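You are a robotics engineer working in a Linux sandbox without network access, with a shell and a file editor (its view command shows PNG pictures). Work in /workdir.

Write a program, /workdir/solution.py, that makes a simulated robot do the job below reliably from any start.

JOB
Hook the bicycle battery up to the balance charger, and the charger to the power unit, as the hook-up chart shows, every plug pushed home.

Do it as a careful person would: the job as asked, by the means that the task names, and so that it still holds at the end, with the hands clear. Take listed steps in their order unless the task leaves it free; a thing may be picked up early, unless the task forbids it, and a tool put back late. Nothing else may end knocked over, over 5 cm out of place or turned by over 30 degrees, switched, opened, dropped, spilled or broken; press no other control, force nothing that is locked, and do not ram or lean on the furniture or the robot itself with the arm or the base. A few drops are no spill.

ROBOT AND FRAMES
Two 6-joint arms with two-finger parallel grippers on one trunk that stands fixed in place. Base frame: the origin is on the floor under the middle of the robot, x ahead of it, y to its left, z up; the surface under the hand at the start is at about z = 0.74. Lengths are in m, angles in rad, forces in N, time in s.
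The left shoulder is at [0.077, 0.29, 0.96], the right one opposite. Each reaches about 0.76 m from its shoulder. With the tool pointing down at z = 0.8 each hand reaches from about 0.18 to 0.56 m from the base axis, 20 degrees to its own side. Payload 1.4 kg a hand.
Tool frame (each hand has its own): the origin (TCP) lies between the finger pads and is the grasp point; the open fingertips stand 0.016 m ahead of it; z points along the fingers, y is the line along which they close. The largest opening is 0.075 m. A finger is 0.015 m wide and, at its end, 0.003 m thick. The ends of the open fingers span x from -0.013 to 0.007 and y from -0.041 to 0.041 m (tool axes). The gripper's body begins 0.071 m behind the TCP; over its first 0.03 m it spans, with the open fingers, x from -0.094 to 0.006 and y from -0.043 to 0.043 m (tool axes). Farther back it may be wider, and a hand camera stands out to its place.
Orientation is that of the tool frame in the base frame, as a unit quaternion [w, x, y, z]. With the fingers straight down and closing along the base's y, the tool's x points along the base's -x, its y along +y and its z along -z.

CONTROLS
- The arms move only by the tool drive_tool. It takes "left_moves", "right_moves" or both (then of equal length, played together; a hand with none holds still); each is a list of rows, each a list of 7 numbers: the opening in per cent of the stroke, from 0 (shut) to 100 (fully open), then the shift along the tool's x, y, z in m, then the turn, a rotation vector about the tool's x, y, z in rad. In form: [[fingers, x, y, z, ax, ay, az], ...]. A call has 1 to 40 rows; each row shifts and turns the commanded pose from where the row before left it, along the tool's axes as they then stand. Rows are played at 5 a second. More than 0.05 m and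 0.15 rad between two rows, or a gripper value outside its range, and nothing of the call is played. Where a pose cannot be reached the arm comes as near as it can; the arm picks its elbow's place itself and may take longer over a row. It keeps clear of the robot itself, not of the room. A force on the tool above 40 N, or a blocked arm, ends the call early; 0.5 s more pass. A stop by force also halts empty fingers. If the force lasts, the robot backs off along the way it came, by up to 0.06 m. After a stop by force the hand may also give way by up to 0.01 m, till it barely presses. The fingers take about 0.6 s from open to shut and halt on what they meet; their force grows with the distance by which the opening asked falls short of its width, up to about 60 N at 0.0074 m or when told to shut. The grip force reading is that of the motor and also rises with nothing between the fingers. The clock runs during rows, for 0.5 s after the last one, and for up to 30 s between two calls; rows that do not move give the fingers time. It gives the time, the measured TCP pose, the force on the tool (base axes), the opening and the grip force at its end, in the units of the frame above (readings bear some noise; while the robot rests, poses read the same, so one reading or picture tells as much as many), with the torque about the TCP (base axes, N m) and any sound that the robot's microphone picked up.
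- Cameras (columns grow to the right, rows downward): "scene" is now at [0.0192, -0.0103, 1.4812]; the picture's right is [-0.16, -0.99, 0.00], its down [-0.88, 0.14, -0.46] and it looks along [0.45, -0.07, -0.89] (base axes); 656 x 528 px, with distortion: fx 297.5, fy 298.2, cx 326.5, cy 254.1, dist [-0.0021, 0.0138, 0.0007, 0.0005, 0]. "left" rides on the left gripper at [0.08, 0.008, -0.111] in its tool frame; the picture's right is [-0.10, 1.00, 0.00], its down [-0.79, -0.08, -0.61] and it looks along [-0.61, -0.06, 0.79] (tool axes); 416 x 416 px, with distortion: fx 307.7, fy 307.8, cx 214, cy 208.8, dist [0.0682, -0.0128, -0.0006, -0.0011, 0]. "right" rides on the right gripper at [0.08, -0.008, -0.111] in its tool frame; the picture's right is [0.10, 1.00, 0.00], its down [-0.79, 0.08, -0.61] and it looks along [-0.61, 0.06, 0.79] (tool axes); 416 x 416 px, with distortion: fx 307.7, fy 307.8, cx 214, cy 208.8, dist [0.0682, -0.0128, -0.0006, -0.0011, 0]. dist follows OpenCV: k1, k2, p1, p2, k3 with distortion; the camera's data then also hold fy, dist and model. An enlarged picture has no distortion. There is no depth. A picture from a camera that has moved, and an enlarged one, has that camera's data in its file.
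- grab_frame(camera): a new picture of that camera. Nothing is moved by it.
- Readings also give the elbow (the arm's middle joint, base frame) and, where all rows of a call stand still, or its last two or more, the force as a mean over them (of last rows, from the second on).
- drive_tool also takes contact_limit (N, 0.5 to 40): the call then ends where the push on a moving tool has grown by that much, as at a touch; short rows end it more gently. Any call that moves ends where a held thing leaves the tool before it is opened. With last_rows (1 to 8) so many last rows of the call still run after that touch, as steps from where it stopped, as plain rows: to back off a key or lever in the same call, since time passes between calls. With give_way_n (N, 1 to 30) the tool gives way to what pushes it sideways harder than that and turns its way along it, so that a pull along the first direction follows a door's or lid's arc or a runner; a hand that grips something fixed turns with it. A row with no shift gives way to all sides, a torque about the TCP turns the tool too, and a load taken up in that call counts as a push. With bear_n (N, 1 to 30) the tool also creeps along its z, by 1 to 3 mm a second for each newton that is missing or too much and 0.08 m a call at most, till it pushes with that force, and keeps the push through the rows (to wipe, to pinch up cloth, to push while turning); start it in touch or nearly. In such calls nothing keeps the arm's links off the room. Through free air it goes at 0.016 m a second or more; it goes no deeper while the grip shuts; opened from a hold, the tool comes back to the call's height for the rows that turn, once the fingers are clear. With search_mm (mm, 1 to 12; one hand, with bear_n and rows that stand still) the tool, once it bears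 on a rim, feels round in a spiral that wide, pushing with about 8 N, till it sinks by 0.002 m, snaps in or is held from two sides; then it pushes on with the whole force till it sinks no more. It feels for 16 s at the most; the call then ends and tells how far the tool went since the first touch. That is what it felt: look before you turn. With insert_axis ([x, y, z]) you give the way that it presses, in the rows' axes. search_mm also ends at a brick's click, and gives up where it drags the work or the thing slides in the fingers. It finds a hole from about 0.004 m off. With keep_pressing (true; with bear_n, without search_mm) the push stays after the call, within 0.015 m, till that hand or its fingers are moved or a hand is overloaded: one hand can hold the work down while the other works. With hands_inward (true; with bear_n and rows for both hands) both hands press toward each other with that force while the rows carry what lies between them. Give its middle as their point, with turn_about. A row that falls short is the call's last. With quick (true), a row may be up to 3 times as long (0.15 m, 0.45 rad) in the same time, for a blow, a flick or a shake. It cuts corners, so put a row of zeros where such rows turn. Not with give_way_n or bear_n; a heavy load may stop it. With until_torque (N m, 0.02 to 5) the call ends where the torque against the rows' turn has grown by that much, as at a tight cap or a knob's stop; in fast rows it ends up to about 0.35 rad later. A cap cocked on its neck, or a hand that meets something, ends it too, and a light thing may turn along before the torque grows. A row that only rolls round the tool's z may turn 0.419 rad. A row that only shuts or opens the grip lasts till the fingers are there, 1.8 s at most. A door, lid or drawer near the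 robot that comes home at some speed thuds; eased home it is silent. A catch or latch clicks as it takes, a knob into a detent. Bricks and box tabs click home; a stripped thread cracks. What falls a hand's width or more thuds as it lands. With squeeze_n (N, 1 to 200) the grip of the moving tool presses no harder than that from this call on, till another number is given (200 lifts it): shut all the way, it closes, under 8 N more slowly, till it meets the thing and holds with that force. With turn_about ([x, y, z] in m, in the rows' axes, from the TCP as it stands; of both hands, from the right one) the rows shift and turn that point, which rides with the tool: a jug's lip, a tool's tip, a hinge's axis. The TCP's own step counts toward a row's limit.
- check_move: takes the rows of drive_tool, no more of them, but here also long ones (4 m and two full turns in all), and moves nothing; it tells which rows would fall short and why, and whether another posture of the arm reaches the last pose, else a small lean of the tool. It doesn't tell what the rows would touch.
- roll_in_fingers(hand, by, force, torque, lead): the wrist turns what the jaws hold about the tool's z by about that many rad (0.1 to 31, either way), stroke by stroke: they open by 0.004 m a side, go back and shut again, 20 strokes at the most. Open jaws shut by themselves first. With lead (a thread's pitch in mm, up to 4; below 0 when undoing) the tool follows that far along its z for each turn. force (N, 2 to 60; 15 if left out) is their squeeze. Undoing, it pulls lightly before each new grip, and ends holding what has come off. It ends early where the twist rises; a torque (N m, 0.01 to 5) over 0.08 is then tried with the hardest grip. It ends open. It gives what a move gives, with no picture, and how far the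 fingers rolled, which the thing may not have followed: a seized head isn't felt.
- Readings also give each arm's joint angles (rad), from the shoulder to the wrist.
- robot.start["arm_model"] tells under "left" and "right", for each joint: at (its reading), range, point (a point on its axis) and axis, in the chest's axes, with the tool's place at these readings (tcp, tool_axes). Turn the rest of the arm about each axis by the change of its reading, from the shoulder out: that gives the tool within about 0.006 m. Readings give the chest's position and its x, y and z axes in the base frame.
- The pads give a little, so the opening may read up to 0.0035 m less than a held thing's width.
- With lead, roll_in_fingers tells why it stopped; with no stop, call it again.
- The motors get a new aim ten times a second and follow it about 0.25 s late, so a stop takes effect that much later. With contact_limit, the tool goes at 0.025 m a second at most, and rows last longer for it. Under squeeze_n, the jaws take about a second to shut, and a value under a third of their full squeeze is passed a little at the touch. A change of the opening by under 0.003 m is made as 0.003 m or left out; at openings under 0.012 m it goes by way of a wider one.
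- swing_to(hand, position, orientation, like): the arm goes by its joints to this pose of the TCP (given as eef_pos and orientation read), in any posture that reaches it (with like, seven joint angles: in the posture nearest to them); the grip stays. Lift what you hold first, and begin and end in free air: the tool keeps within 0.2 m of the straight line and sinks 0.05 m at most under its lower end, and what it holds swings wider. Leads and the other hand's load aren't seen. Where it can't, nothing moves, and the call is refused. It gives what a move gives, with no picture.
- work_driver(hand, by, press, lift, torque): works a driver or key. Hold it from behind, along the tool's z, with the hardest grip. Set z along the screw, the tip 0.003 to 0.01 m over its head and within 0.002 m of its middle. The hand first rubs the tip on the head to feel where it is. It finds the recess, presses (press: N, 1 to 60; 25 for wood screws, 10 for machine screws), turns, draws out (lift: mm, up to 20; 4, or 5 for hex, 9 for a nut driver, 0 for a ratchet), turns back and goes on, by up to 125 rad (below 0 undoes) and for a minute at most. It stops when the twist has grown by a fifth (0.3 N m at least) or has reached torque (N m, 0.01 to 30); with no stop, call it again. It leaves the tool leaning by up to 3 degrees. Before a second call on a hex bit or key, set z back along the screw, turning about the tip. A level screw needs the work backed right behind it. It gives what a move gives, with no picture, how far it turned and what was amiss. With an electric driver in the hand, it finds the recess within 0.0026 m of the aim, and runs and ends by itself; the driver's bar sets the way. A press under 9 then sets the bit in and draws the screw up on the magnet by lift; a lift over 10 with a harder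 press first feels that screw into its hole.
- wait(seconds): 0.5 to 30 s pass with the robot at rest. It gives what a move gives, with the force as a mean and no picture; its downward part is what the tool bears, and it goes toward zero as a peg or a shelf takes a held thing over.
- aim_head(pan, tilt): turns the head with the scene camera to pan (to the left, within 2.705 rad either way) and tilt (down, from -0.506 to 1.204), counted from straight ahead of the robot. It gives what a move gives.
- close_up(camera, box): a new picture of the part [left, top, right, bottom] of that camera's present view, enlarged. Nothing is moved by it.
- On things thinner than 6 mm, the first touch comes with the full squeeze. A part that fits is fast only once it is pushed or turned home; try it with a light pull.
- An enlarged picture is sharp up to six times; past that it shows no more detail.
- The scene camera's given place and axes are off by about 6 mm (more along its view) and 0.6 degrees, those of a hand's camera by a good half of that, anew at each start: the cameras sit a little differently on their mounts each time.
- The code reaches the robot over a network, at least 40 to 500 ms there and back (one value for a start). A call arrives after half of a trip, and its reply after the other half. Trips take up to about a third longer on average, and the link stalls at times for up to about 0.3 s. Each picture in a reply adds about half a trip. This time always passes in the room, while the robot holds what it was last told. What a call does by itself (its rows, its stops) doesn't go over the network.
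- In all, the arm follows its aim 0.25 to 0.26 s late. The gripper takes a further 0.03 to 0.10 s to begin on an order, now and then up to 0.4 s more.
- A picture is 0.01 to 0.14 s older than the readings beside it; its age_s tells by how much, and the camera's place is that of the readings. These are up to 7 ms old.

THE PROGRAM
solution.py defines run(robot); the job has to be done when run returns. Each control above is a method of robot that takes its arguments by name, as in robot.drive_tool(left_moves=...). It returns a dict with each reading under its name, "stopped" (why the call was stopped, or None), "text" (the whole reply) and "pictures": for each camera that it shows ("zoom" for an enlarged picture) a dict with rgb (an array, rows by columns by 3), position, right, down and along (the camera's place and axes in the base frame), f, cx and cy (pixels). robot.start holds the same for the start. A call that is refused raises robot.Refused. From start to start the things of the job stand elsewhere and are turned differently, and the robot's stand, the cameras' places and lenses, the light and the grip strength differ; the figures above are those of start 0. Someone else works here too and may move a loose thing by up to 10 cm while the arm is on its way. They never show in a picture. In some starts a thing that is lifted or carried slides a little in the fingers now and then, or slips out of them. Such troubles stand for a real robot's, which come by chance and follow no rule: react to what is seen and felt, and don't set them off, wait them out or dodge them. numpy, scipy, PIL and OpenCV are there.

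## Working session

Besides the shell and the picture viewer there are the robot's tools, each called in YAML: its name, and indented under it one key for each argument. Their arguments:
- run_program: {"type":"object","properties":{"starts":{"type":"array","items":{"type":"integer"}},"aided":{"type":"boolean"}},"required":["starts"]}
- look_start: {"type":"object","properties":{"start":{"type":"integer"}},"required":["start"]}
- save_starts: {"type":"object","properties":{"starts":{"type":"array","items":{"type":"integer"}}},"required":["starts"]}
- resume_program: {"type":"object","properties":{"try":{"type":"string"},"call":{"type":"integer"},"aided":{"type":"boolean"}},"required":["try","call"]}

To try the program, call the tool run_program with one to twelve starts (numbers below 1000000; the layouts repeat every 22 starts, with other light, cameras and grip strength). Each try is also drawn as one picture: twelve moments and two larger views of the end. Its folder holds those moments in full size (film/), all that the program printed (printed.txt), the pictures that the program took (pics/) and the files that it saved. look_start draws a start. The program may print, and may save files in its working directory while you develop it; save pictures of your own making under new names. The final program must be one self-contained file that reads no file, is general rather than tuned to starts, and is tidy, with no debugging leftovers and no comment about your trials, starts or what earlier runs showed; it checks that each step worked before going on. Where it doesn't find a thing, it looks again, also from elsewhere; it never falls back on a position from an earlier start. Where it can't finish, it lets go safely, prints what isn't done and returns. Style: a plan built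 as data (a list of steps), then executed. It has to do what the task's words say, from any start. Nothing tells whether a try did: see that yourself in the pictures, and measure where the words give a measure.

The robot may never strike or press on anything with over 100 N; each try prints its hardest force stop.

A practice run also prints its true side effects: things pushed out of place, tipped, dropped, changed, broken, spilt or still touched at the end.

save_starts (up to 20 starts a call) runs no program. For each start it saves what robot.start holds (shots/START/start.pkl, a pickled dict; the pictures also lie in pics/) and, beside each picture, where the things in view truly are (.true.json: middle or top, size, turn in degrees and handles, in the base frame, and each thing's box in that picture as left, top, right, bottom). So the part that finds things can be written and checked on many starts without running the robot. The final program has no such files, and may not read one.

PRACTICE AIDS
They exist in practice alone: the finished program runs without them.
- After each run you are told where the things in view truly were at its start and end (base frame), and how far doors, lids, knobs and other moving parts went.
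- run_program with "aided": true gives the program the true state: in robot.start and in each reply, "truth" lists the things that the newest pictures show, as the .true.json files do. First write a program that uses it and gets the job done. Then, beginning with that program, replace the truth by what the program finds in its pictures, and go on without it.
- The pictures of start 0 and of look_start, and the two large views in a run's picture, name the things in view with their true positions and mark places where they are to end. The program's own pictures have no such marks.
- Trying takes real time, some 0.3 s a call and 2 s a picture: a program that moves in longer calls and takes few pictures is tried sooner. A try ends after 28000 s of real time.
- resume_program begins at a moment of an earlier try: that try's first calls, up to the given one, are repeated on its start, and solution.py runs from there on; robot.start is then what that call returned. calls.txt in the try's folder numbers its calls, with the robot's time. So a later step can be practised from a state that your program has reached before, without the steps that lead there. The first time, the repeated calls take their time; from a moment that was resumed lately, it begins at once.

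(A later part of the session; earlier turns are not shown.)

```bash
cd /workdir; mkdir -p v; python3 -c "
import cv2,numpy as np
for g in range(2):
  ims=[]
  for s in range(g*12,g*12+12):
    im=cv2.imread(f'shots/{s}/pics/000_scene.png')[50:370,100:560].copy()
    cv2.putText(im,str(s),(5,20),0,0.7,(0,255,255),2)
    ims.append(im)
  cv2.imwrite(f'v/m{g}.png',np.vstack([np.hstack(ims[i*3:i*3+3]) for i in range(4)]))
"
```

```text
(no output)
```

View /workdir/v/m0.png

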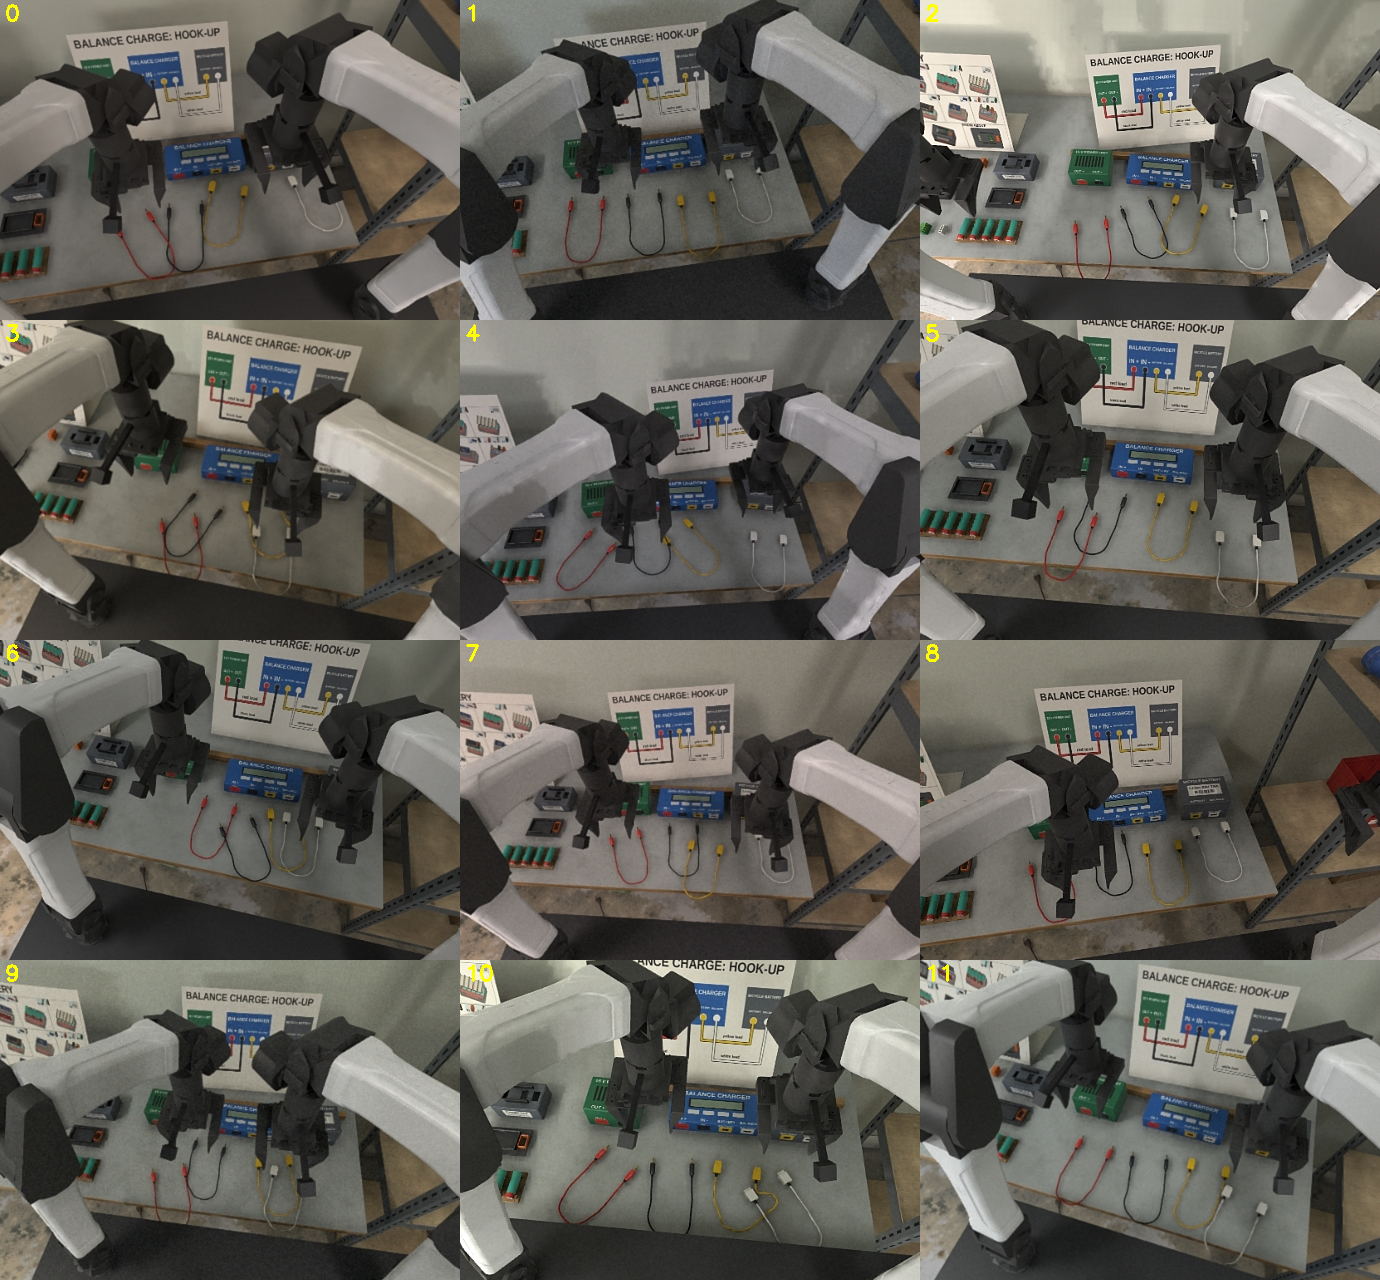

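View /workdir/v/m1.png

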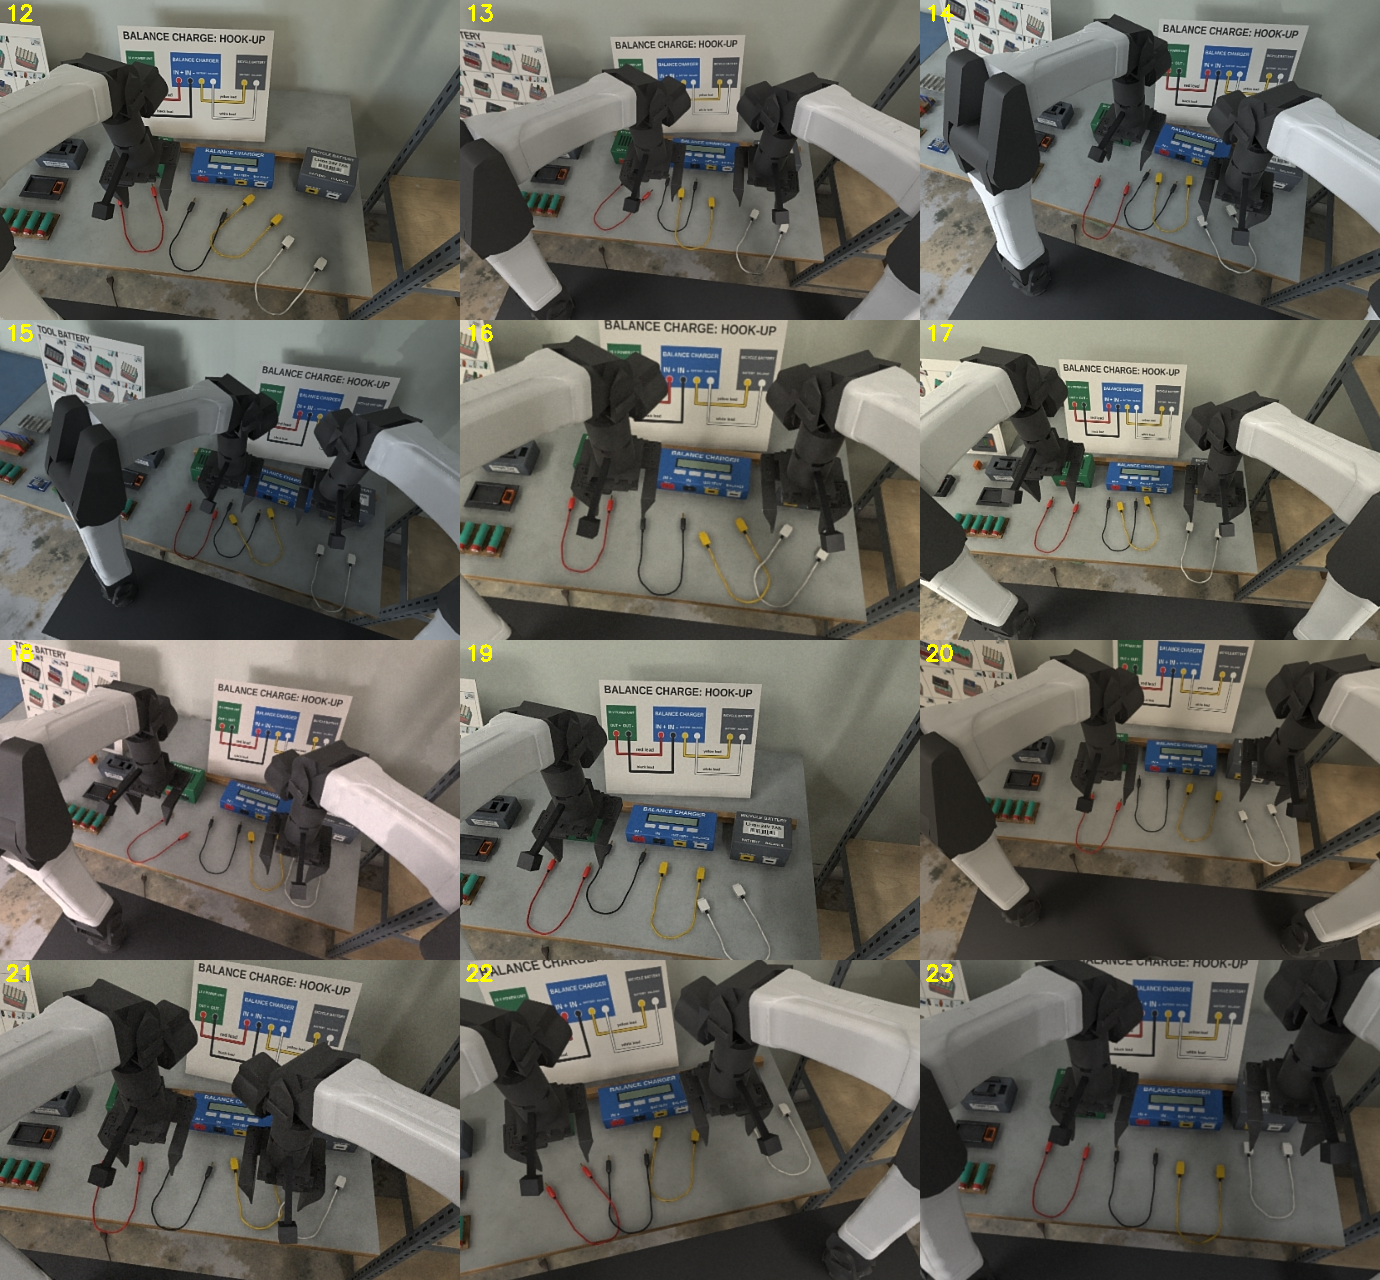

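```bash
cd /workdir; python3 -c "
import pickle
for s in range(24):
    d=pickle.load(open(f'shots/{s}/start.pkl','rb'))
    print(s,[(c,p['f'],p['rgb'].shape[:2],p['cx'],p['cy'],p.get('dist',[0])[0],p.get('model')) for c,p in d['pictures'].items()], d['pictures']['scene']['position'])
"
python3 - <<'E'
import pickle,numpy as np
from scipy.spatial.transform import Rotation as R
np.set_printoptions(precision=4,suppress=True,linewidth=200)
for s in range(24):
    d=pickle.load(open(f'/workdir/shots/{s}/start.pkl','rb'))
    for h in ['left','right']:
        q=d[h+'_orientation'];Rm=R.from_quat(q[1:]+q[:1]).as_matrix();p=d['pictures'][h]
        print(s,h,Rm.T@(p['position']-d[h+'_eef_pos']),Rm.T@p['along'],Rm.T@p['right'])
E
cat > solution.py <<'E'
import numpy as np, pickle
from scipy.spatial.transform import Rotation as Rot

def pose(r,h):
    q=r[h+'_orientation']
    return np.array(r[h+'_eef_pos']),Rot.from_quat(list(q[1:])+[q[0]]).as_matrix()

def rows(p0,R0,p1,R1,n,g=100):
    rv=Rot.from_matrix(R0.T@R1).as_rotvec()/n
    out=[];R=R0
    for i in range(n):
        out.append([g]+list(R.T@(p1-p0)/n)+list(rv)); R=R@Rot.from_rotvec(rv).as_matrix()
    return [[float(v) for v in r] for r in out]
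DOWN=np.diag([-1.,1,-1])
def run(robot):
    r=robot.start
    print(r.get('truth'))
    r=robot.drive_tool(left_moves=rows(*pose(r,'left'),np.array([.25,.48,.98]),DOWN,10),right_moves=rows(*pose(r,'right'),np.array([.22,-.48,.98]),DOWN,10))
    print(r['text']); print(r.keys(), r['pictures'].keys())
    r=robot.aim_head(pan=0,tilt=1.0)
    print(r['text']);print(r['pictures'].keys())
    r=robot.grab_frame(camera='scene')
    print(r['text']); print(r.get('truth'))
    p=r['pictures']['scene']
    def pr(P):
        d=np.array(P)-p['position']; z=d@p['along']
        return p['cx']+p['f']*(d@p['right'])/z,p['cy']+p['f']*(d@p['down'])/z
    for P,w in [((.68,0,.92),100),((.52,.225,.77),40),((.52,-.03,.76),55),((.52,-.24,.77),40),((.38,.15,.75),55),((.43,-.08,.75),55),((.43,-.31,.75),55),((.42,-0.03,.75),180)]:
        u,v=pr(P)
        z=robot.close_up(camera='scene',box=[int(u-w),int(v-w*.8),int(u+w),int(v+w*.8)])
        print(z['text'][:600]); print({k:(v if k!='rgb' else v.shape) for k,v in z['pictures']['zoom'].items()})
E
```

```text
0 [('scene', 297.5, (528, 656), 326.5, 254.1, np.float64(-0.0021), 'radial'), ('right', 307.7, (416, 416), 214.0, 208.8, np.float64(0.0682), 'radial'), ('left', 307.7, (416, 416), 214.0, 208.8, np.float64(0.0682), 'radial')] [ 0.0192 -0.0103  1.4812]
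1 [('scene', 279.5, (528, 656), 326.5, 254.1, np.float64(-0.0021), 'radial'), ('right', 307.7, (416, 416), 214.0, 208.8, np.float64(0.0682), 'radial'), ('left', 307.7, (416, 416), 214.0, 208.8, np.float64(0.0682), 'radial')] [ 0.018  -0.009   1.4799]
2 [('scene', 264.5, (528, 656), 326.5, 254.1, np.float64(-0.0021), 'radial'), ('right', 307.7, (416, 416), 214.0, 208.8, np.float64(0.0682), 'radial'), ('left', 307.7, (416, 416), 214.0, 208.8, np.float64(0.0682), 'radial')] [0.0219 0.0029 1.483 ]
3 [('scene', 291.1, (528, 656), 326.5, 254.1, np.float64(-0.0021), 'radial'), ('right', 307.7, (416, 416), 214.0, 208.8, np.float64(0.0682), 'radial'), ('left', 307.7, (416, 416), 214.0, 208.8, np.float64(0.0682), 'radial')] [0.0168 0.0126 1.4794]
4 [('scene', 257.3, (528, 656), 326.5, 254.1, np.float64(-0.0021), 'radial'), ('right', 307.7, (416, 416), 214.0, 208.8, np.float64(0.0682), 'radial'), ('left', 307.7, (416, 416), 214.0, 208.8, np.float64(0.0682), 'radial')] [ 0.0239 -0.0045  1.4849]
5 [('scene', 311.8, (528, 656), 326.5, 254.1, np.float64(-0.0021), 'radial'), ('right', 307.7, (416, 416), 214.0, 208.8, np.float64(0.0682), 'radial'), ('left', 307.7, (416, 416), 214.0, 208.8, np.float64(0.0682), 'radial')] [0.0212 0.0044 1.4823]
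6 [('scene', 287.3, (528, 656), 326.5, 254.1, np.float64(-0.0021), 'radial'), ('right', 307.7, (416, 416), 214.0, 208.8, np.float64(0.0682), 'radial'), ('left', 307.7, (416, 416), 214.0, 208.8, np.float64(0.0682), 'radial')] [0.0165 0.0144 1.4795]
7 [('scene', 259.2, (528, 656), 326.5, 254.1, np.float64(-0.0021), 'radial'), ('right', 307.7, (416, 416), 214.0, 208.8, np.float64(0.0682), 'radial'), ('left', 307.7, (416, 416), 214.0, 208.8, np.float64(0.0682), 'radial')] [0.0234 0.0045 1.4844]
8 [('scene', 298.8, (528, 656), 326.5, 254.1, np.float64(-0.0021), 'radial'), ('right', 307.7, (416, 416), 214.0, 208.8, np.float64(0.0682), 'radial'), ('left', 307.7, (416, 416), 214.0, 208.8, np.float64(0.0682), 'radial')] [ 0.0246 -0.0097  1.4862]
9 [('scene', 267.4, (528, 656), 326.5, 254.1, np.float64(-0.0021), 'radial'), ('right', 307.7, (416, 416), 214.0, 208.8, np.float64(0.0682), 'radial'), ('left', 307.7, (416, 416), 214.0, 208.8, np.float64(0.0682), 'radial')] [0.0188 0.0081 1.4804]
10 [('scene', 337.8, (528, 656), 326.5, 254.1, np.float64(-0.0021), 'radial'), ('right', 307.7, (416, 416), 214.0, 208.8, np.float64(0.0682), 'radial'), ('left', 307.7, (416, 416), 214.0, 208.8, np.float64(0.0682), 'radial')] [0.0172 0.0051 1.4789]
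11 [('scene', 303.5, (528, 656), 326.5, 254.1, np.float64(-0.0021), 'radial'), ('right', 307.7, (416, 416), 214.0, 208.8, np.float64(0.0682), 'radial'), ('left', 307.7, (416, 416), 214.0, 208.8, np.float64(0.0682), 'radial')] [0.0176 0.0203 1.4817]
12 [('scene', 322.5, (528, 656), 326.5, 254.1, np.float64(-0.0021), 'radial'), ('right', 307.7, (416, 416), 214.0, 208.8, np.float64(0.0682), 'radial'), ('left', 307.7, (416, 416), 214.0, 208.8, np.float64(0.0682), 'radial')] [0.0251 0.0091 1.4867]
13 [('scene', 263.7, (528, 656), 326.5, 254.1, np.float64(-0.0021), 'radial'), ('right', 307.7, (416, 416), 214.0, 208.8, np.float64(0.0682), 'radial'), ('left', 307.7, (416, 416), 214.0, 208.8, np.float64(0.0682), 'radial')] [0.0213 0.0075 1.4827]
14 [('scene', 278.7, (528, 656), 326.5, 254.1, np.float64(-0.0021), 'radial'), ('right', 307.7, (416, 416), 214.0, 208.8, np.float64(0.0682), 'radial'), ('left', 307.7, (416, 416), 214.0, 208.8, np.float64(0.0682), 'radial')] [0.0163 0.0211 1.481 ]
15 [('scene', 256.3, (528, 656), 326.5, 254.1, np.float64(-0.0021), 'radial'), ('right', 307.7, (416, 416), 214.0, 208.8, np.float64(0.0682), 'radial'), ('left', 307.7, (416, 416), 214.0, 208.8, np.float64(0.0682), 'radial')] [0.0164 0.0212 1.481 ]
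16 [('scene', 353.2, (528, 656), 326.5, 254.1, np.float64(-0.0021), 'radial'), ('right', 307.7, (416, 416), 214.0, 208.8, np.float64(0.0682), 'radial'), ('left', 307.7, (416, 416), 214.0, 208.8, np.float64(0.0682), 'radial')] [0.0202 0.0077 1.4817]
17 [('scene', 253.5, (528, 656), 326.5, 254.1, np.float64(-0.0021), 'radial'), ('right', 307.7, (416, 416), 214.0, 208.8, np.float64(0.0682), 'radial'), ('left', 307.7, (416, 416), 214.0, 208.8, np.float64(0.0682), 'radial')] [0.0222 0.0063 1.4835]
18 [('scene', 269.1, (528, 656), 326.5, 254.1, np.float64(-0.0021), 'radial'), ('right', 307.7, (416, 416), 214.0, 208.8, np.float64(0.0682), 'radial'), ('left', 307.7, (416, 416), 214.0, 208.8, np.float64(0.0682), 'radial')] [0.0197 0.0222 1.4843]
19 [('scene', 350.7, (528, 656), 326.5, 254.1, np.float64(-0.0021), 'radial'), ('right', 307.7, (416, 416), 214.0, 208.8, np.float64(0.0682), 'radial'), ('left', 307.7, (416, 416), 214.0, 208.8, np.float64(0.0682), 'radial')] [0.0301 0.0099 1.4924]
20 [('scene', 262.7, (528, 656), 326.5, 254.1, np.float64(-0.0021), 'radial'), ('right', 307.7, (416, 416), 214.0, 208.8, np.float64(0.0682), 'radial'), ('left', 307.7, (416, 416), 214.0, 208.8, np.float64(0.0682), 'radial')] [0.0117 0.0059 1.4747]
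21 [('scene', 340.3, (528, 656), 326.5, 254.1, np.float64(-0.0021), 'radial'), ('right', 307.7, (416, 416), 214.0, 208.8, np.float64(0.0682), 'radial'), ('left', 307.7, (416, 416), 214.0, 208.8, np.float64(0.0682), 'radial')] [0.024  0.0096 1.4855]
22 [('scene', 348.7, (528, 656), 326.5, 254.1, np.float64(-0.0021), 'radial'), ('right', 307.7, (416, 416), 214.0, 208.8, np.float64(0.0682), 'radial'), ('left', 307.7, (416, 416), 214.0, 208.8, np.float64(0.0682), 'radial')] [ 0.017  -0.0147  1.4799]
23 [('scene', 342.9, (528, 656), 326.5, 254.1, np.float64(-0.0021), 'radial'), ('right', 307.7, (416, 416), 214.0, 208.8, np.float64(0.0682), 'radial'), ('left', 307.7, (416, 416), 214.0, 208.8, np.float64(0.0682), 'radial')] [0.0186 0.0058 1.4802]
0 left [ 0.0799  0.0073 -0.1109] [-0.6098 -0.0594  0.7904] [-0.0961  0.9954  0.0007]
0 right [ 0.0804 -0.0074 -0.1103] [-0.6093  0.0576  0.7909] [0.0969 0.9952 0.0023]
1 left [ 0.0807  0.0073 -0.1106] [-0.6074 -0.0594  0.7921] [-0.0981  0.9952 -0.0006]
1 right [ 0.0801 -0.0079 -0.1102] [-0.6091  0.0604  0.7907] [ 0.098   0.9951 -0.0006]
2 left [ 0.0798  0.0077 -0.1108] [-0.6089 -0.0594  0.7909] [-0.0991  0.9951 -0.0015]
2 right [ 0.0804 -0.0071 -0.1098] [-0.6096  0.0583  0.7906] [ 0.0949  0.9955 -0.0002]
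3 left [ 0.0789  0.0072 -0.1091] [-0.6095 -0.0591  0.7906] [-0.0964  0.9953  0.0001]
3 right [ 0.0801 -0.0073 -0.1103] [-0.6095  0.0581  0.7907] [0.0968 0.9953 0.0015]
4 left [ 0.0805  0.0072 -0.1108] [-0.6079 -0.0602  0.7918] [-0.0975  0.9952  0.0009]
4 right [ 0.0798 -0.0081 -0.1103] [-0.6077  0.0601  0.792 ] [ 0.0972  0.9952 -0.0008]
5 left [ 0.0805  0.0074 -0.111 ] [-0.6092 -0.0585  0.7908] [-0.0953  0.9955  0.0004]
5 right [ 0.0799 -0.0076 -0.1101] [-0.6091  0.0604  0.7907] [ 0.0983  0.9951 -0.0001]
6 left [ 0.0804  0.0083 -0.1109] [-0.6097 -0.0594  0.7904] [-0.0967  0.9953  0.0003]
6 right [ 0.0807 -0.0076 -0.11  ] [-0.6088  0.0589  0.7912] [0.0975 0.9952 0.0011]
7 left [ 0.0805  0.0078 -0.1102] [-0.6104 -0.0601  0.7898] [-0.0969  0.9953  0.001 ]
7 right [ 0.0803 -0.0083 -0.1101] [-0.611   0.0595  0.7893] [0.0975 0.9952 0.0004]
8 left [ 0.0797  0.0078 -0.111 ] [-0.6093 -0.0606  0.7906] [-0.0982  0.9951  0.0007]
8 right [ 0.0804 -0.0072 -0.1101] [-0.6111  0.0586  0.7894] [0.0981 0.9953 0.002 ]
9 left [ 0.0811  0.0073 -0.111 ] [-0.6085 -0.0604  0.7912] [-0.0963  0.9954  0.0021]
9 right [ 0.0797 -0.0082 -0.1099] [-0.6083  0.0596  0.7914] [0.0979 0.9952 0.0003]
10 left [ 0.0813  0.008  -0.1109] [-0.6093 -0.0603  0.7906] [-0.0985  0.9951 -0.    ]
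10 right [ 0.08   -0.0084 -0.1103] [-0.6075  0.0585  0.7922] [ 0.0956  0.9954 -0.0002]
11 left [ 0.0801  0.0078 -0.1105] [-0.6092 -0.0594  0.7908] [-0.0982  0.9952 -0.001 ]
11 right [ 0.0805 -0.0073 -0.1104] [-0.6084  0.0595  0.7914] [0.0978 0.9952 0.0002]
12 left [ 0.0798  0.0085 -0.1107] [-0.611  -0.0613  0.7892] [-0.0997  0.9949  0.0001]
12 right [ 0.0808 -0.0073 -0.11  ] [-0.6103  0.0608  0.7898] [ 0.0978  0.9952 -0.001 ]
13 left [ 0.0807  0.0075 -0.1111] [-0.6106 -0.0584  0.7898] [-0.0963  0.9953 -0.0008]
13 right [ 0.0802 -0.008  -0.1106] [-0.6096  0.0595  0.7904] [ 0.0968  0.9953 -0.0004]
14 left [ 0.0806  0.0082 -0.1111] [-0.609  -0.059   0.7911] [-0.0977  0.9952 -0.0008]
14 right [ 0.0806 -0.0083 -0.1105] [-0.6091  0.0608  0.7908] [ 0.0966  0.9953 -0.002 ]
15 left [ 0.0801  0.0082 -0.1105] [-0.6092 -0.0587  0.7908] [-0.0964  0.9954 -0.0004]
15 right [ 0.0808 -0.0077 -0.1102] [-0.6095  0.0596  0.7905] [0.0974 0.9953 0.    ]
16 left [ 0.0803  0.0086 -0.1107] [-0.6082 -0.0595  0.7915] [-0.0968  0.9953  0.0004]
16 right [ 0.0809 -0.0079 -0.1101] [-0.6086  0.0598  0.7911] [ 0.0971  0.9953 -0.0006]
17 left [ 0.0804  0.0082 -0.1106] [-0.6087 -0.0569  0.7914] [-0.0952  0.9954 -0.0017]
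17 right [ 0.0809 -0.008  -0.1102] [-0.608   0.0624  0.7915] [ 0.1002  0.9949 -0.0016]
18 left [ 0.0812  0.0083 -0.1109] [-0.6085 -0.0601  0.7912] [-0.0977  0.9952  0.0005]
18 right [ 0.0805 -0.0082 -0.1101] [-0.6076  0.0585  0.7922] [0.0974 0.9953 0.0011]
19 left [ 0.0805  0.0083 -0.111 ] [-0.6087 -0.0592  0.7913] [-0.0975  0.9952 -0.0006]
19 right [ 0.0809 -0.0082 -0.1101] [-0.6097  0.0596  0.7905] [0.0976 0.9952 0.0003]
20 left [ 0.0813  0.0079 -0.1109] [-0.609  -0.0592  0.7909] [-0.0968  0.9954 -0.    ]
20 right [ 0.0802 -0.0084 -0.1101] [-0.6084  0.0599  0.7913] [ 0.0974  0.9953 -0.0006]
21 left [ 0.0803  0.0073 -0.1108] [-0.6091 -0.0587  0.7909] [-0.0962  0.9953 -0.0003]
21 right [ 0.08   -0.0077 -0.1104] [-0.6094  0.0589  0.7906] [0.0965 0.9954 0.0003]
22 left [ 0.0803  0.0085 -0.1106] [-0.6087 -0.0619  0.791 ] [-0.0999  0.995   0.001 ]
22 right [ 0.0807 -0.0075 -0.1103] [-0.6082  0.0599  0.7916] [ 0.097   0.9953 -0.0008]
23 left [ 0.0804  0.007  -0.1106] [-0.6098 -0.0608  0.7903] [-0.0974  0.9953  0.0014]
23 right [ 0.0798 -0.0082 -0.1101] [-0.61    0.0586  0.7902] [0.0973 0.9953 0.0012]
```

run_program:
  starts: [0]
  aided: true

```text
start 0: the program ran to its end; ended at 5 s after 11 calls; force stops 0; side effects: none; picture: runs/003_start0/film.png
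truly, at the start (base frame, m): red lead middle [0.287, 0.139, 0.744]; red plug middle [0.371, 0.229, 0.746], turned -66.0 degrees; red plug middle [0.402, 0.144, 0.746], turned -64.0 degrees; black lead middle [0.295, 0.053, 0.745]; black plug middle [0.406, 0.089, 0.746], turned -96.0 degrees; black plug middle [0.403, -0.002, 0.746], turned -97.0 degrees; yellow lead middle [0.347, -0.05, 0.743]; yellow plug middle [0.464, -0.04, 0.746], turned -109.0 degrees; yellow plug middle [0.434, -0.129, 0.746], turned -109.0 degrees; white lead middle [0.345, -0.331, 0.743]; white plug middle [0.447, -0.272, 0.746], turned -83.0 degrees; white plug middle [0.457, -0.365, 0.746], turned -83.0 degrees; green power unit middle [0.555, 0.225, 0.775], turned -90.0 degrees; blue balance charger middle [0.555, -0.03, 0.761], turned -90.0 degrees; grey bicycle battery middle [0.54, -0.241, 0.78], turned -91.0 degrees; teal cell middle [0.315, 0.423, 0.755], turned -90.0 degrees
truly, at the end (base frame, m): red lead middle [0.287, 0.139, 0.744]; red plug middle [0.371, 0.229, 0.746], turned -66.0 degrees; red plug middle [0.402, 0.144, 0.746], turned -64.0 degrees; black lead middle [0.295, 0.053, 0.745]; black plug middle [0.406, 0.089, 0.746], turned -96.0 degrees; black plug middle [0.403, -0.002, 0.746], turned -97.0 degrees; yellow lead middle [0.347, -0.05, 0.743]; yellow plug middle [0.464, -0.04, 0.746], turned -109.0 degrees; yellow plug middle [0.434, -0.129, 0.746], turned -109.0 degrees; white lead middle [0.345, -0.331, 0.743]; white plug middle [0.447, -0.272, 0.746], turned -83.0 degrees; white plug middle [0.457, -0.365, 0.746], turned -83.0 degrees; teal cell middle [0.315, 0.495, 0.755], turned -90.0 degrees; teal cell middle [0.315, 0.459, 0.755], turned -90.0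 degrees; teal cell middle [0.315, 0.531, 0.755], turned -90.0 degrees; teal cell middle [0.315, 0.423, 0.755], turned -90.0 degrees
 an f, cx and cy of its own
{'position': array([ 0.0267, -0.    ,  1.4877]), 'right': array([-0.0012, -1.    ,  0.    ]), 'down': array([-0.8424,  0.001 , -0.5389]), 'along': array([ 5.389e-01, -6.000e-04, -8.424e-01]), 'f': 975.3, 'cx': 329.8, 'cy': 551.7, 'age_s': 0.025, 'rgb': (527, 656, 3)}
8.19 times; it has an f, cx and cy of its own
{'position': array([ 0.0267, -0.    ,  1.4877]), 'right': array([-0.0011, -1.    ,  0.    ]), 'down': array([-0.8423,  0.001 , -0.5389]), 'along': array([ 5.389e-01, -6.000e-04, -8.423e-01]), 'f': 2437.7, 'cx': 963.2, 'cy': 346.6, 'age_s': 0.025, 'rgb': (527, 656, 3)}
5.96 times; it has an f, cx and cy of its own
{'position': array([ 0.0267, -0.    ,  1.4877]), 'right': array([-0.0011, -1.    ,  0.    ]), 'down': array([-0.8423,  0.001 , -0.5389]), 'along': array([ 5.389e-01, -6.000e-04, -8.423e-01]), 'f': 1774.1, 'cx': 271.5, 'cy': 311.8, 'age_s': 0.048, 'rgb': (527, 656, 3)}
8.20 times; it has an f, cx and cy of its own
{'position': array([ 0.0267, -0.    ,  1.4877]), 'right': array([-0.0011, -1.    ,  0.    ]), 'down': array([-0.8423,  0.001 , -0.5389]), 'along': array([ 5.389e-01, -6.000e-04, -8.423e-01]), 'f': 2440.2, 'cx': -340.3, 'cy': 346.6, 'age_s': 0.025, 'rgb': (527, 656, 3)}
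5.96 times; it has an f, cx and cy of its own
{'position': array([ 0.0267, -0.    ,  1.4877]), 'right': array([-0.0011, -1.    ,  0.    ]), 'down': array([-0.8423,  0.001 , -0.5389]), 'along': array([ 5.389e-01, -6.000e-04, -8.423e-01]), 'f': 1772.7, 'cx': 658.9, 'cy': 50.5, 'age_s': 0.026, 'rgb': (527, 656, 3)}
5.96 times; it has an f, cx and cy of its own
{'position': array([ 0.0267, -0.    ,  1.4877]), 'right': array([-0.0011, -1.    ,  0.    ]), 'down': array([-0.8423,  0.001 , -0.5389]), 'along': array([ 5.389e-01, -6.000e-04, -8.423e-01]), 'f': 1774.1, 'cx': 164.1, 'cy': 145.3, 'age_s': 0.026, 'rgb': (527, 656, 3)}
5.98 times; it has an f, cx and cy of its own
{'position': array([ 0.0267, -0.    ,  1.4877]), 'right': array([-0.0011, -1.    ,  0.    ]), 'down': array([-0.8423,  0.001 , -0.5389]), 'along': array([ 5.389e-01, -6.000e-04, -8.423e-01]), 'f': 1778.1, 'cx': -325.8, 'cy': 145.1, 'age_s': 0.049, 'rgb': (527, 656, 3)}
1.82 times; it has an f, cx and cy of its own
{'position': array([ 0.0267, -0.    ,  1.4877]), 'right': array([-0.0011, -1.    ,  0.    ]), 'down': array([-0.8423,  0.001 , -0.5389]), 'along': array([ 5.389e-01, -6.000e-04, -8.423e-01]), 'f': 542.9, 'cx': 309.2, 'cy': 222.3, 'age_s': 0.05, 'rgb': (527, 656, 3)}
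```

```bash
cd /workdir; ls -R runs/003_start0; cat runs/003_start0/calls.txt; cut -c1-400 runs/003_start0/printed.txt | head -80
```

```text
runs/003_start0:
calls.txt
film
film.png
pics
printed.txt
solution.py

runs/003_start0/film:
00_0s.png
01_0s.png
02_0s.png
03_4s.png
04_4s.png
05_4s.png
06_4s.png
07_4s.png
08_4s.png
09_5s.png
10_5s.png
11_5s.png

runs/003_start0/pics:
000_left.json
000_left.png
000_right.json
000_right.png
000_scene.json
000_scene.png
003_scene.json
003_scene.png
004_zoom.json
004_zoom.png
005_zoom.json
005_zoom.png
006_zoom.json
006_zoom.png
007_zoom.json
007_zoom.png
008_zoom.json
008_zoom.png
009_zoom.json
009_zoom.png
010_zoom.json
010_zoom.png
011_zoom.json
011_zoom.png
1 2.5 s drive_tool
2 3.7 s aim_head
3 3.8 s grab_frame
4 3.9 s close_up
5 4.0 s close_up
6 4.1 s close_up
7 4.2 s close_up
8 4.3 s close_up
9 4.4 s close_up
10 4.5 s close_up
11 4.6 s close_up
[{'name': 'red lead', 'centre': [0.287, 0.139, 0.744], 'corners': [[0.245, 0.089, 0.742], [0.379, 0.132, 0.746], [0.347, 0.218, 0.746], [0.226, 0.145, 0.742]], 'top_z': 0.746}, {'name': 'red plug', 'centre': [0.371, 0.229, 0.746], 'size': [0.012, 0.012, 0.045], 'yaw': -66.0, 'tilt': 90, 'foot_top_z': [0.74, 0.752]}, {'name': 'red plug', 'centre': [0.402, 0.144, 0.746], 'size': [0.012, 0.012, 0.045
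time_s: 2.5
left_eef_pos: [0.2464, 0.4815, 0.9778]
left_orientation: [0.0, -0.002, 1.0, 0.008]
left_ft_force: [-1.8, -2.3, -1.1]
left_torque: [0.06, -0.02, 0.04]
left_finger_gap: 0.0749
left_finger_force: 0.1
left_joint angles: [-0.661, 0.072, 0.0, 1.761, 1.3, 1.583, -0.656]
left_elbow: [0.091, 0.3237, 1.223]
right_eef_pos: [0.2159, -0.4762, 0.9802]
right_orientation: [-0.007, 0.003, 1.0, 0.001]
right_ft_force: [-1.1, 3.4, -0.7]
right_torque: [-0.01, 0.04, -0.04]
right_finger_gap: 0.0749
right_finger_force: 0.1
right_joint angles: [-0.719, -0.01, 0.0, 1.838, 1.326, 1.578, -0.712]
right_elbow: [0.073, -0.3111, 1.2239]
left joints allow a turn about the tool's z of: [1.396, -2.967]
right joints allow a turn about the tool's z of: [2.967, -1.222]
chest position: [0.0001, -0.0, 0.96]
chest axes: [[1.0, 0.0, 0.0], [0.0, 1.0, 0.0], [0.0, 0.0, 1.0]]
head pan, tilt: [-0.157, 1.096]
dict_keys(['stopped', 'text', 'time_s', 'left_eef_pos', 'left_orientation', 'left_ft_force', 'left_torque', 'left_finger_gap', 'left_finger_force', 'left_joint angles', 'left_elbow', 'right_eef_pos', 'right_orientation', 'right_ft_force', 'right_torque', 'right_finger_gap', 'right_finger_force', 'right_joint angles', 'right_elbow', "left joints allow a turn about the tool's z of", "right joints al
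time_s: 3.7
left_eef_pos: [0.2467, 0.4818, 0.9778]
left_orientation: [0.0, -0.002, 1.0, 0.009]
left_ft_force: [-1.9, -2.4, -1.1]
left_torque: [0.07, -0.04, 0.01]
left_finger_gap: 0.0749
left_finger_force: 0.0
left_joint angles: [-0.661, 0.072, 0.0, 1.761, 1.299, 1.583, -0.656]
left_elbow: [0.091, 0.3237, 1.223]
right_eef_pos: [0.2159, -0.4762, 0.9803]
right_orientation: [-0.007, 0.003, 1.0, 0.001]
right_ft_force: [-2.0, 1.7, -1.0]
right_torque: [0.02, 0.04, -0.03]
right_finger_gap: 0.0749
right_finger_force: 0.0
right_joint angles: [-0.719, -0.01, 0.0, 1.838, 1.326, 1.578, -0.712]
right_elbow: [0.073, -0.3111, 1.2239]
chest position: [0.0001, -0.0, 0.96]
chest axes: [[1.0, 0.0, 0.0], [0.0, 1.0, 0.0], [0.0, 0.0, 1.0]]
head pan, tilt: [-0.002, 1.002]
dict_keys([])
taken
[{'name': 'red lead', 'centre': [0.287, 0.139, 0.744], 'corners': [[0.245, 0.089, 0.742], [0.379, 0.132, 0.746], [0.347, 0.218, 0.746], [0.226, 0.145, 0.742]], 'top_z': 0.746}, {'name': 'red plug', 'centre': [0.371, 0.229, 0.746], 'size': [0.012, 0.012, 0.045], 'yaw': -66.0, 'tilt': 90, 'foot_top_z': [0.74, 0.752]}, {'name': 'red plug', 'centre': [0.402, 0.144, 0.746], 'size': [0.012, 0.012, 0.045
3.28 times; it has an f, cx and cy of its own
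{'position': array([ 0.0267, -0.    ,  1.4877]), 'right': array([-0.0012, -1.    ,  0.    ]), 'down': array([-0.8424,  0.001 , -0.5389]), 'along': array([ 5.389e-01, -6.000e-04, -8.424e-01]), 'f': 975.3, 'cx': 329.8, 'cy': 551.7, 'age_s': 0.025, 'rgb': (527, 656, 3)}
8.19 times; it has an f, cx and cy of its own
{'position': array([ 0.0267, -0.    ,  1.4877]), 'right': array([-0.0011, -1.    ,  0.    ]), 'down': array([-0.8423,  0.001 , -0.5389]), 'along': array([ 5.389e-01, -6.000e-04, -8.423e-01]), 'f': 2437.7, 'cx': 963.2, 'cy': 346.6, 'age_s': 0.025, 'rgb': (527, 656, 3)}
5.96 times; it has an f, cx and cy of its own
{'position': array([ 0.0267, -0.    ,  1.4877]), 'right': array([-0.0011, -1.    ,  0.    ]), 'down': array([-0.8423,  0.001 , -0.5389]), 'along': array([ 5.389e-01, -6.000e-04, -8.423e-01]), 'f': 1774.1, 'cx': 271.5, 'cy': 311.8, 'age_s': 0.048, 'rgb': (527, 656, 3)}
8.20 times; it has an f, cx and cy of its own
{'position': array([ 0.0267, -0.    ,  1.4877]), 'right': array([-0.0011, -1.    ,  0.    ]), 'down': array([-0.8423,  0.001 , -0.5389]), 'along': array([ 5.389e-01, -6.000e-04, -8.423e-01]), 'f': 2440.2, 'cx': -340.3, 'cy': 346.6, 'age_s': 0.025, 'rgb': (527, 656, 3)}
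5.96 times; it has an f, cx and cy of its own
{'position': array([ 0.0267, -0.    ,  1.4877]), 'right': array([-0.0011, -1.    ,  0.    ]), 'down': array([-0.8423,  0.001 , -0.5389]), 'along': array([ 5.389e-01, -6.000e-04, -8.423e-01]), 'f': 1772.7, 'cx': 658.9, 'cy': 50.5, 'age_s': 0.026, 'rgb': (527, 656, 3)}
5.96 times; it has an f, cx and cy of its own
{'position': array([ 0.0267, -0.    ,  1.4877]), 'right': array([-0.0011, -1.    ,  0.    ]), 'down': array([-0.8423,  0.001 , -0.5389]), 'along': array([ 5.389e-01, -6.000e-04, -8.423e-01]), 'f': 1774.1, 'cx': 164.1, 'cy': 145.3, 'age_s': 0.026, 'rgb': (527, 656, 3)}
5.98 times; it has an f, cx and cy of its own
{'position': array([ 0.0267, -0.    ,  1.4877]), 'right': array([-0.0011, -1.    ,  0.    ]), 'down': array([-0.8423,  0.001 , -0.5389]), 'along': array([ 5.389e-01, -6.000e-04, -8.423e-01]), 'f': 1778.1, 'cx': -325.8, 'cy': 145.1, 'age_s': 0.049, 'rgb': (527, 656, 3)}
1.82 times; it has an f, cx and cy of its own
{'position': array([ 0.0267, -0.    ,  1.4877]), 'right': array([-0.0011, -1.    ,  0.    ]), 'down': array([-0.8423,  0.001 , -0.5389]), 'along': array([ 5.389e-01, -6.000e-04, -8.423e-01]), 'f': 542.9, 'cx': 309.2, 'cy': 222.3, 'age_s': 0.05, 'rgb': (527, 656, 3)}
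```

```bash
cd /workdir; cat > mont.py <<'E'
import sys,cv2,numpy as np,os
# usage: mont.py out cols width files...
out,cols,w=sys.argv[1],int(sys.argv[2]),int(sys.argv[3])
ims=[]
for f in sys.argv[4:]:
    im=cv2.imread(f); h=int(im.shape[0]*w/im.shape[1]); im=cv2.resize(im,(w,h),interpolation=cv2.INTER_AREA if w<im.shape[1] else cv2.INTER_CUBIC)
    cv2.putText(im,os.path.basename(f)[:-4],(3,14),0,0.45,(0,255,255),1); ims.append(im)
H=max(i.shape[0] for i in ims)
ims=[np.vstack([i,np.zeros((H-i.shape[0],w,3),np.uint8)]) for i in ims]
while len(ims)%cols: ims.append(np.zeros_like(ims[0]))
cv2.imwrite(out,np.vstack([np.hstack(ims[i:i+cols]) for i in range(0,len(ims),cols)]))
E
python3 mont.py v/a.png 2 656 runs/003_start0/pics/00[4-7]_zoom.png; python3 mont.py v/b.png 2 656 runs/003_start0/pics/0{08,09,10,11}_zoom.png
```

```text
(no output)
```

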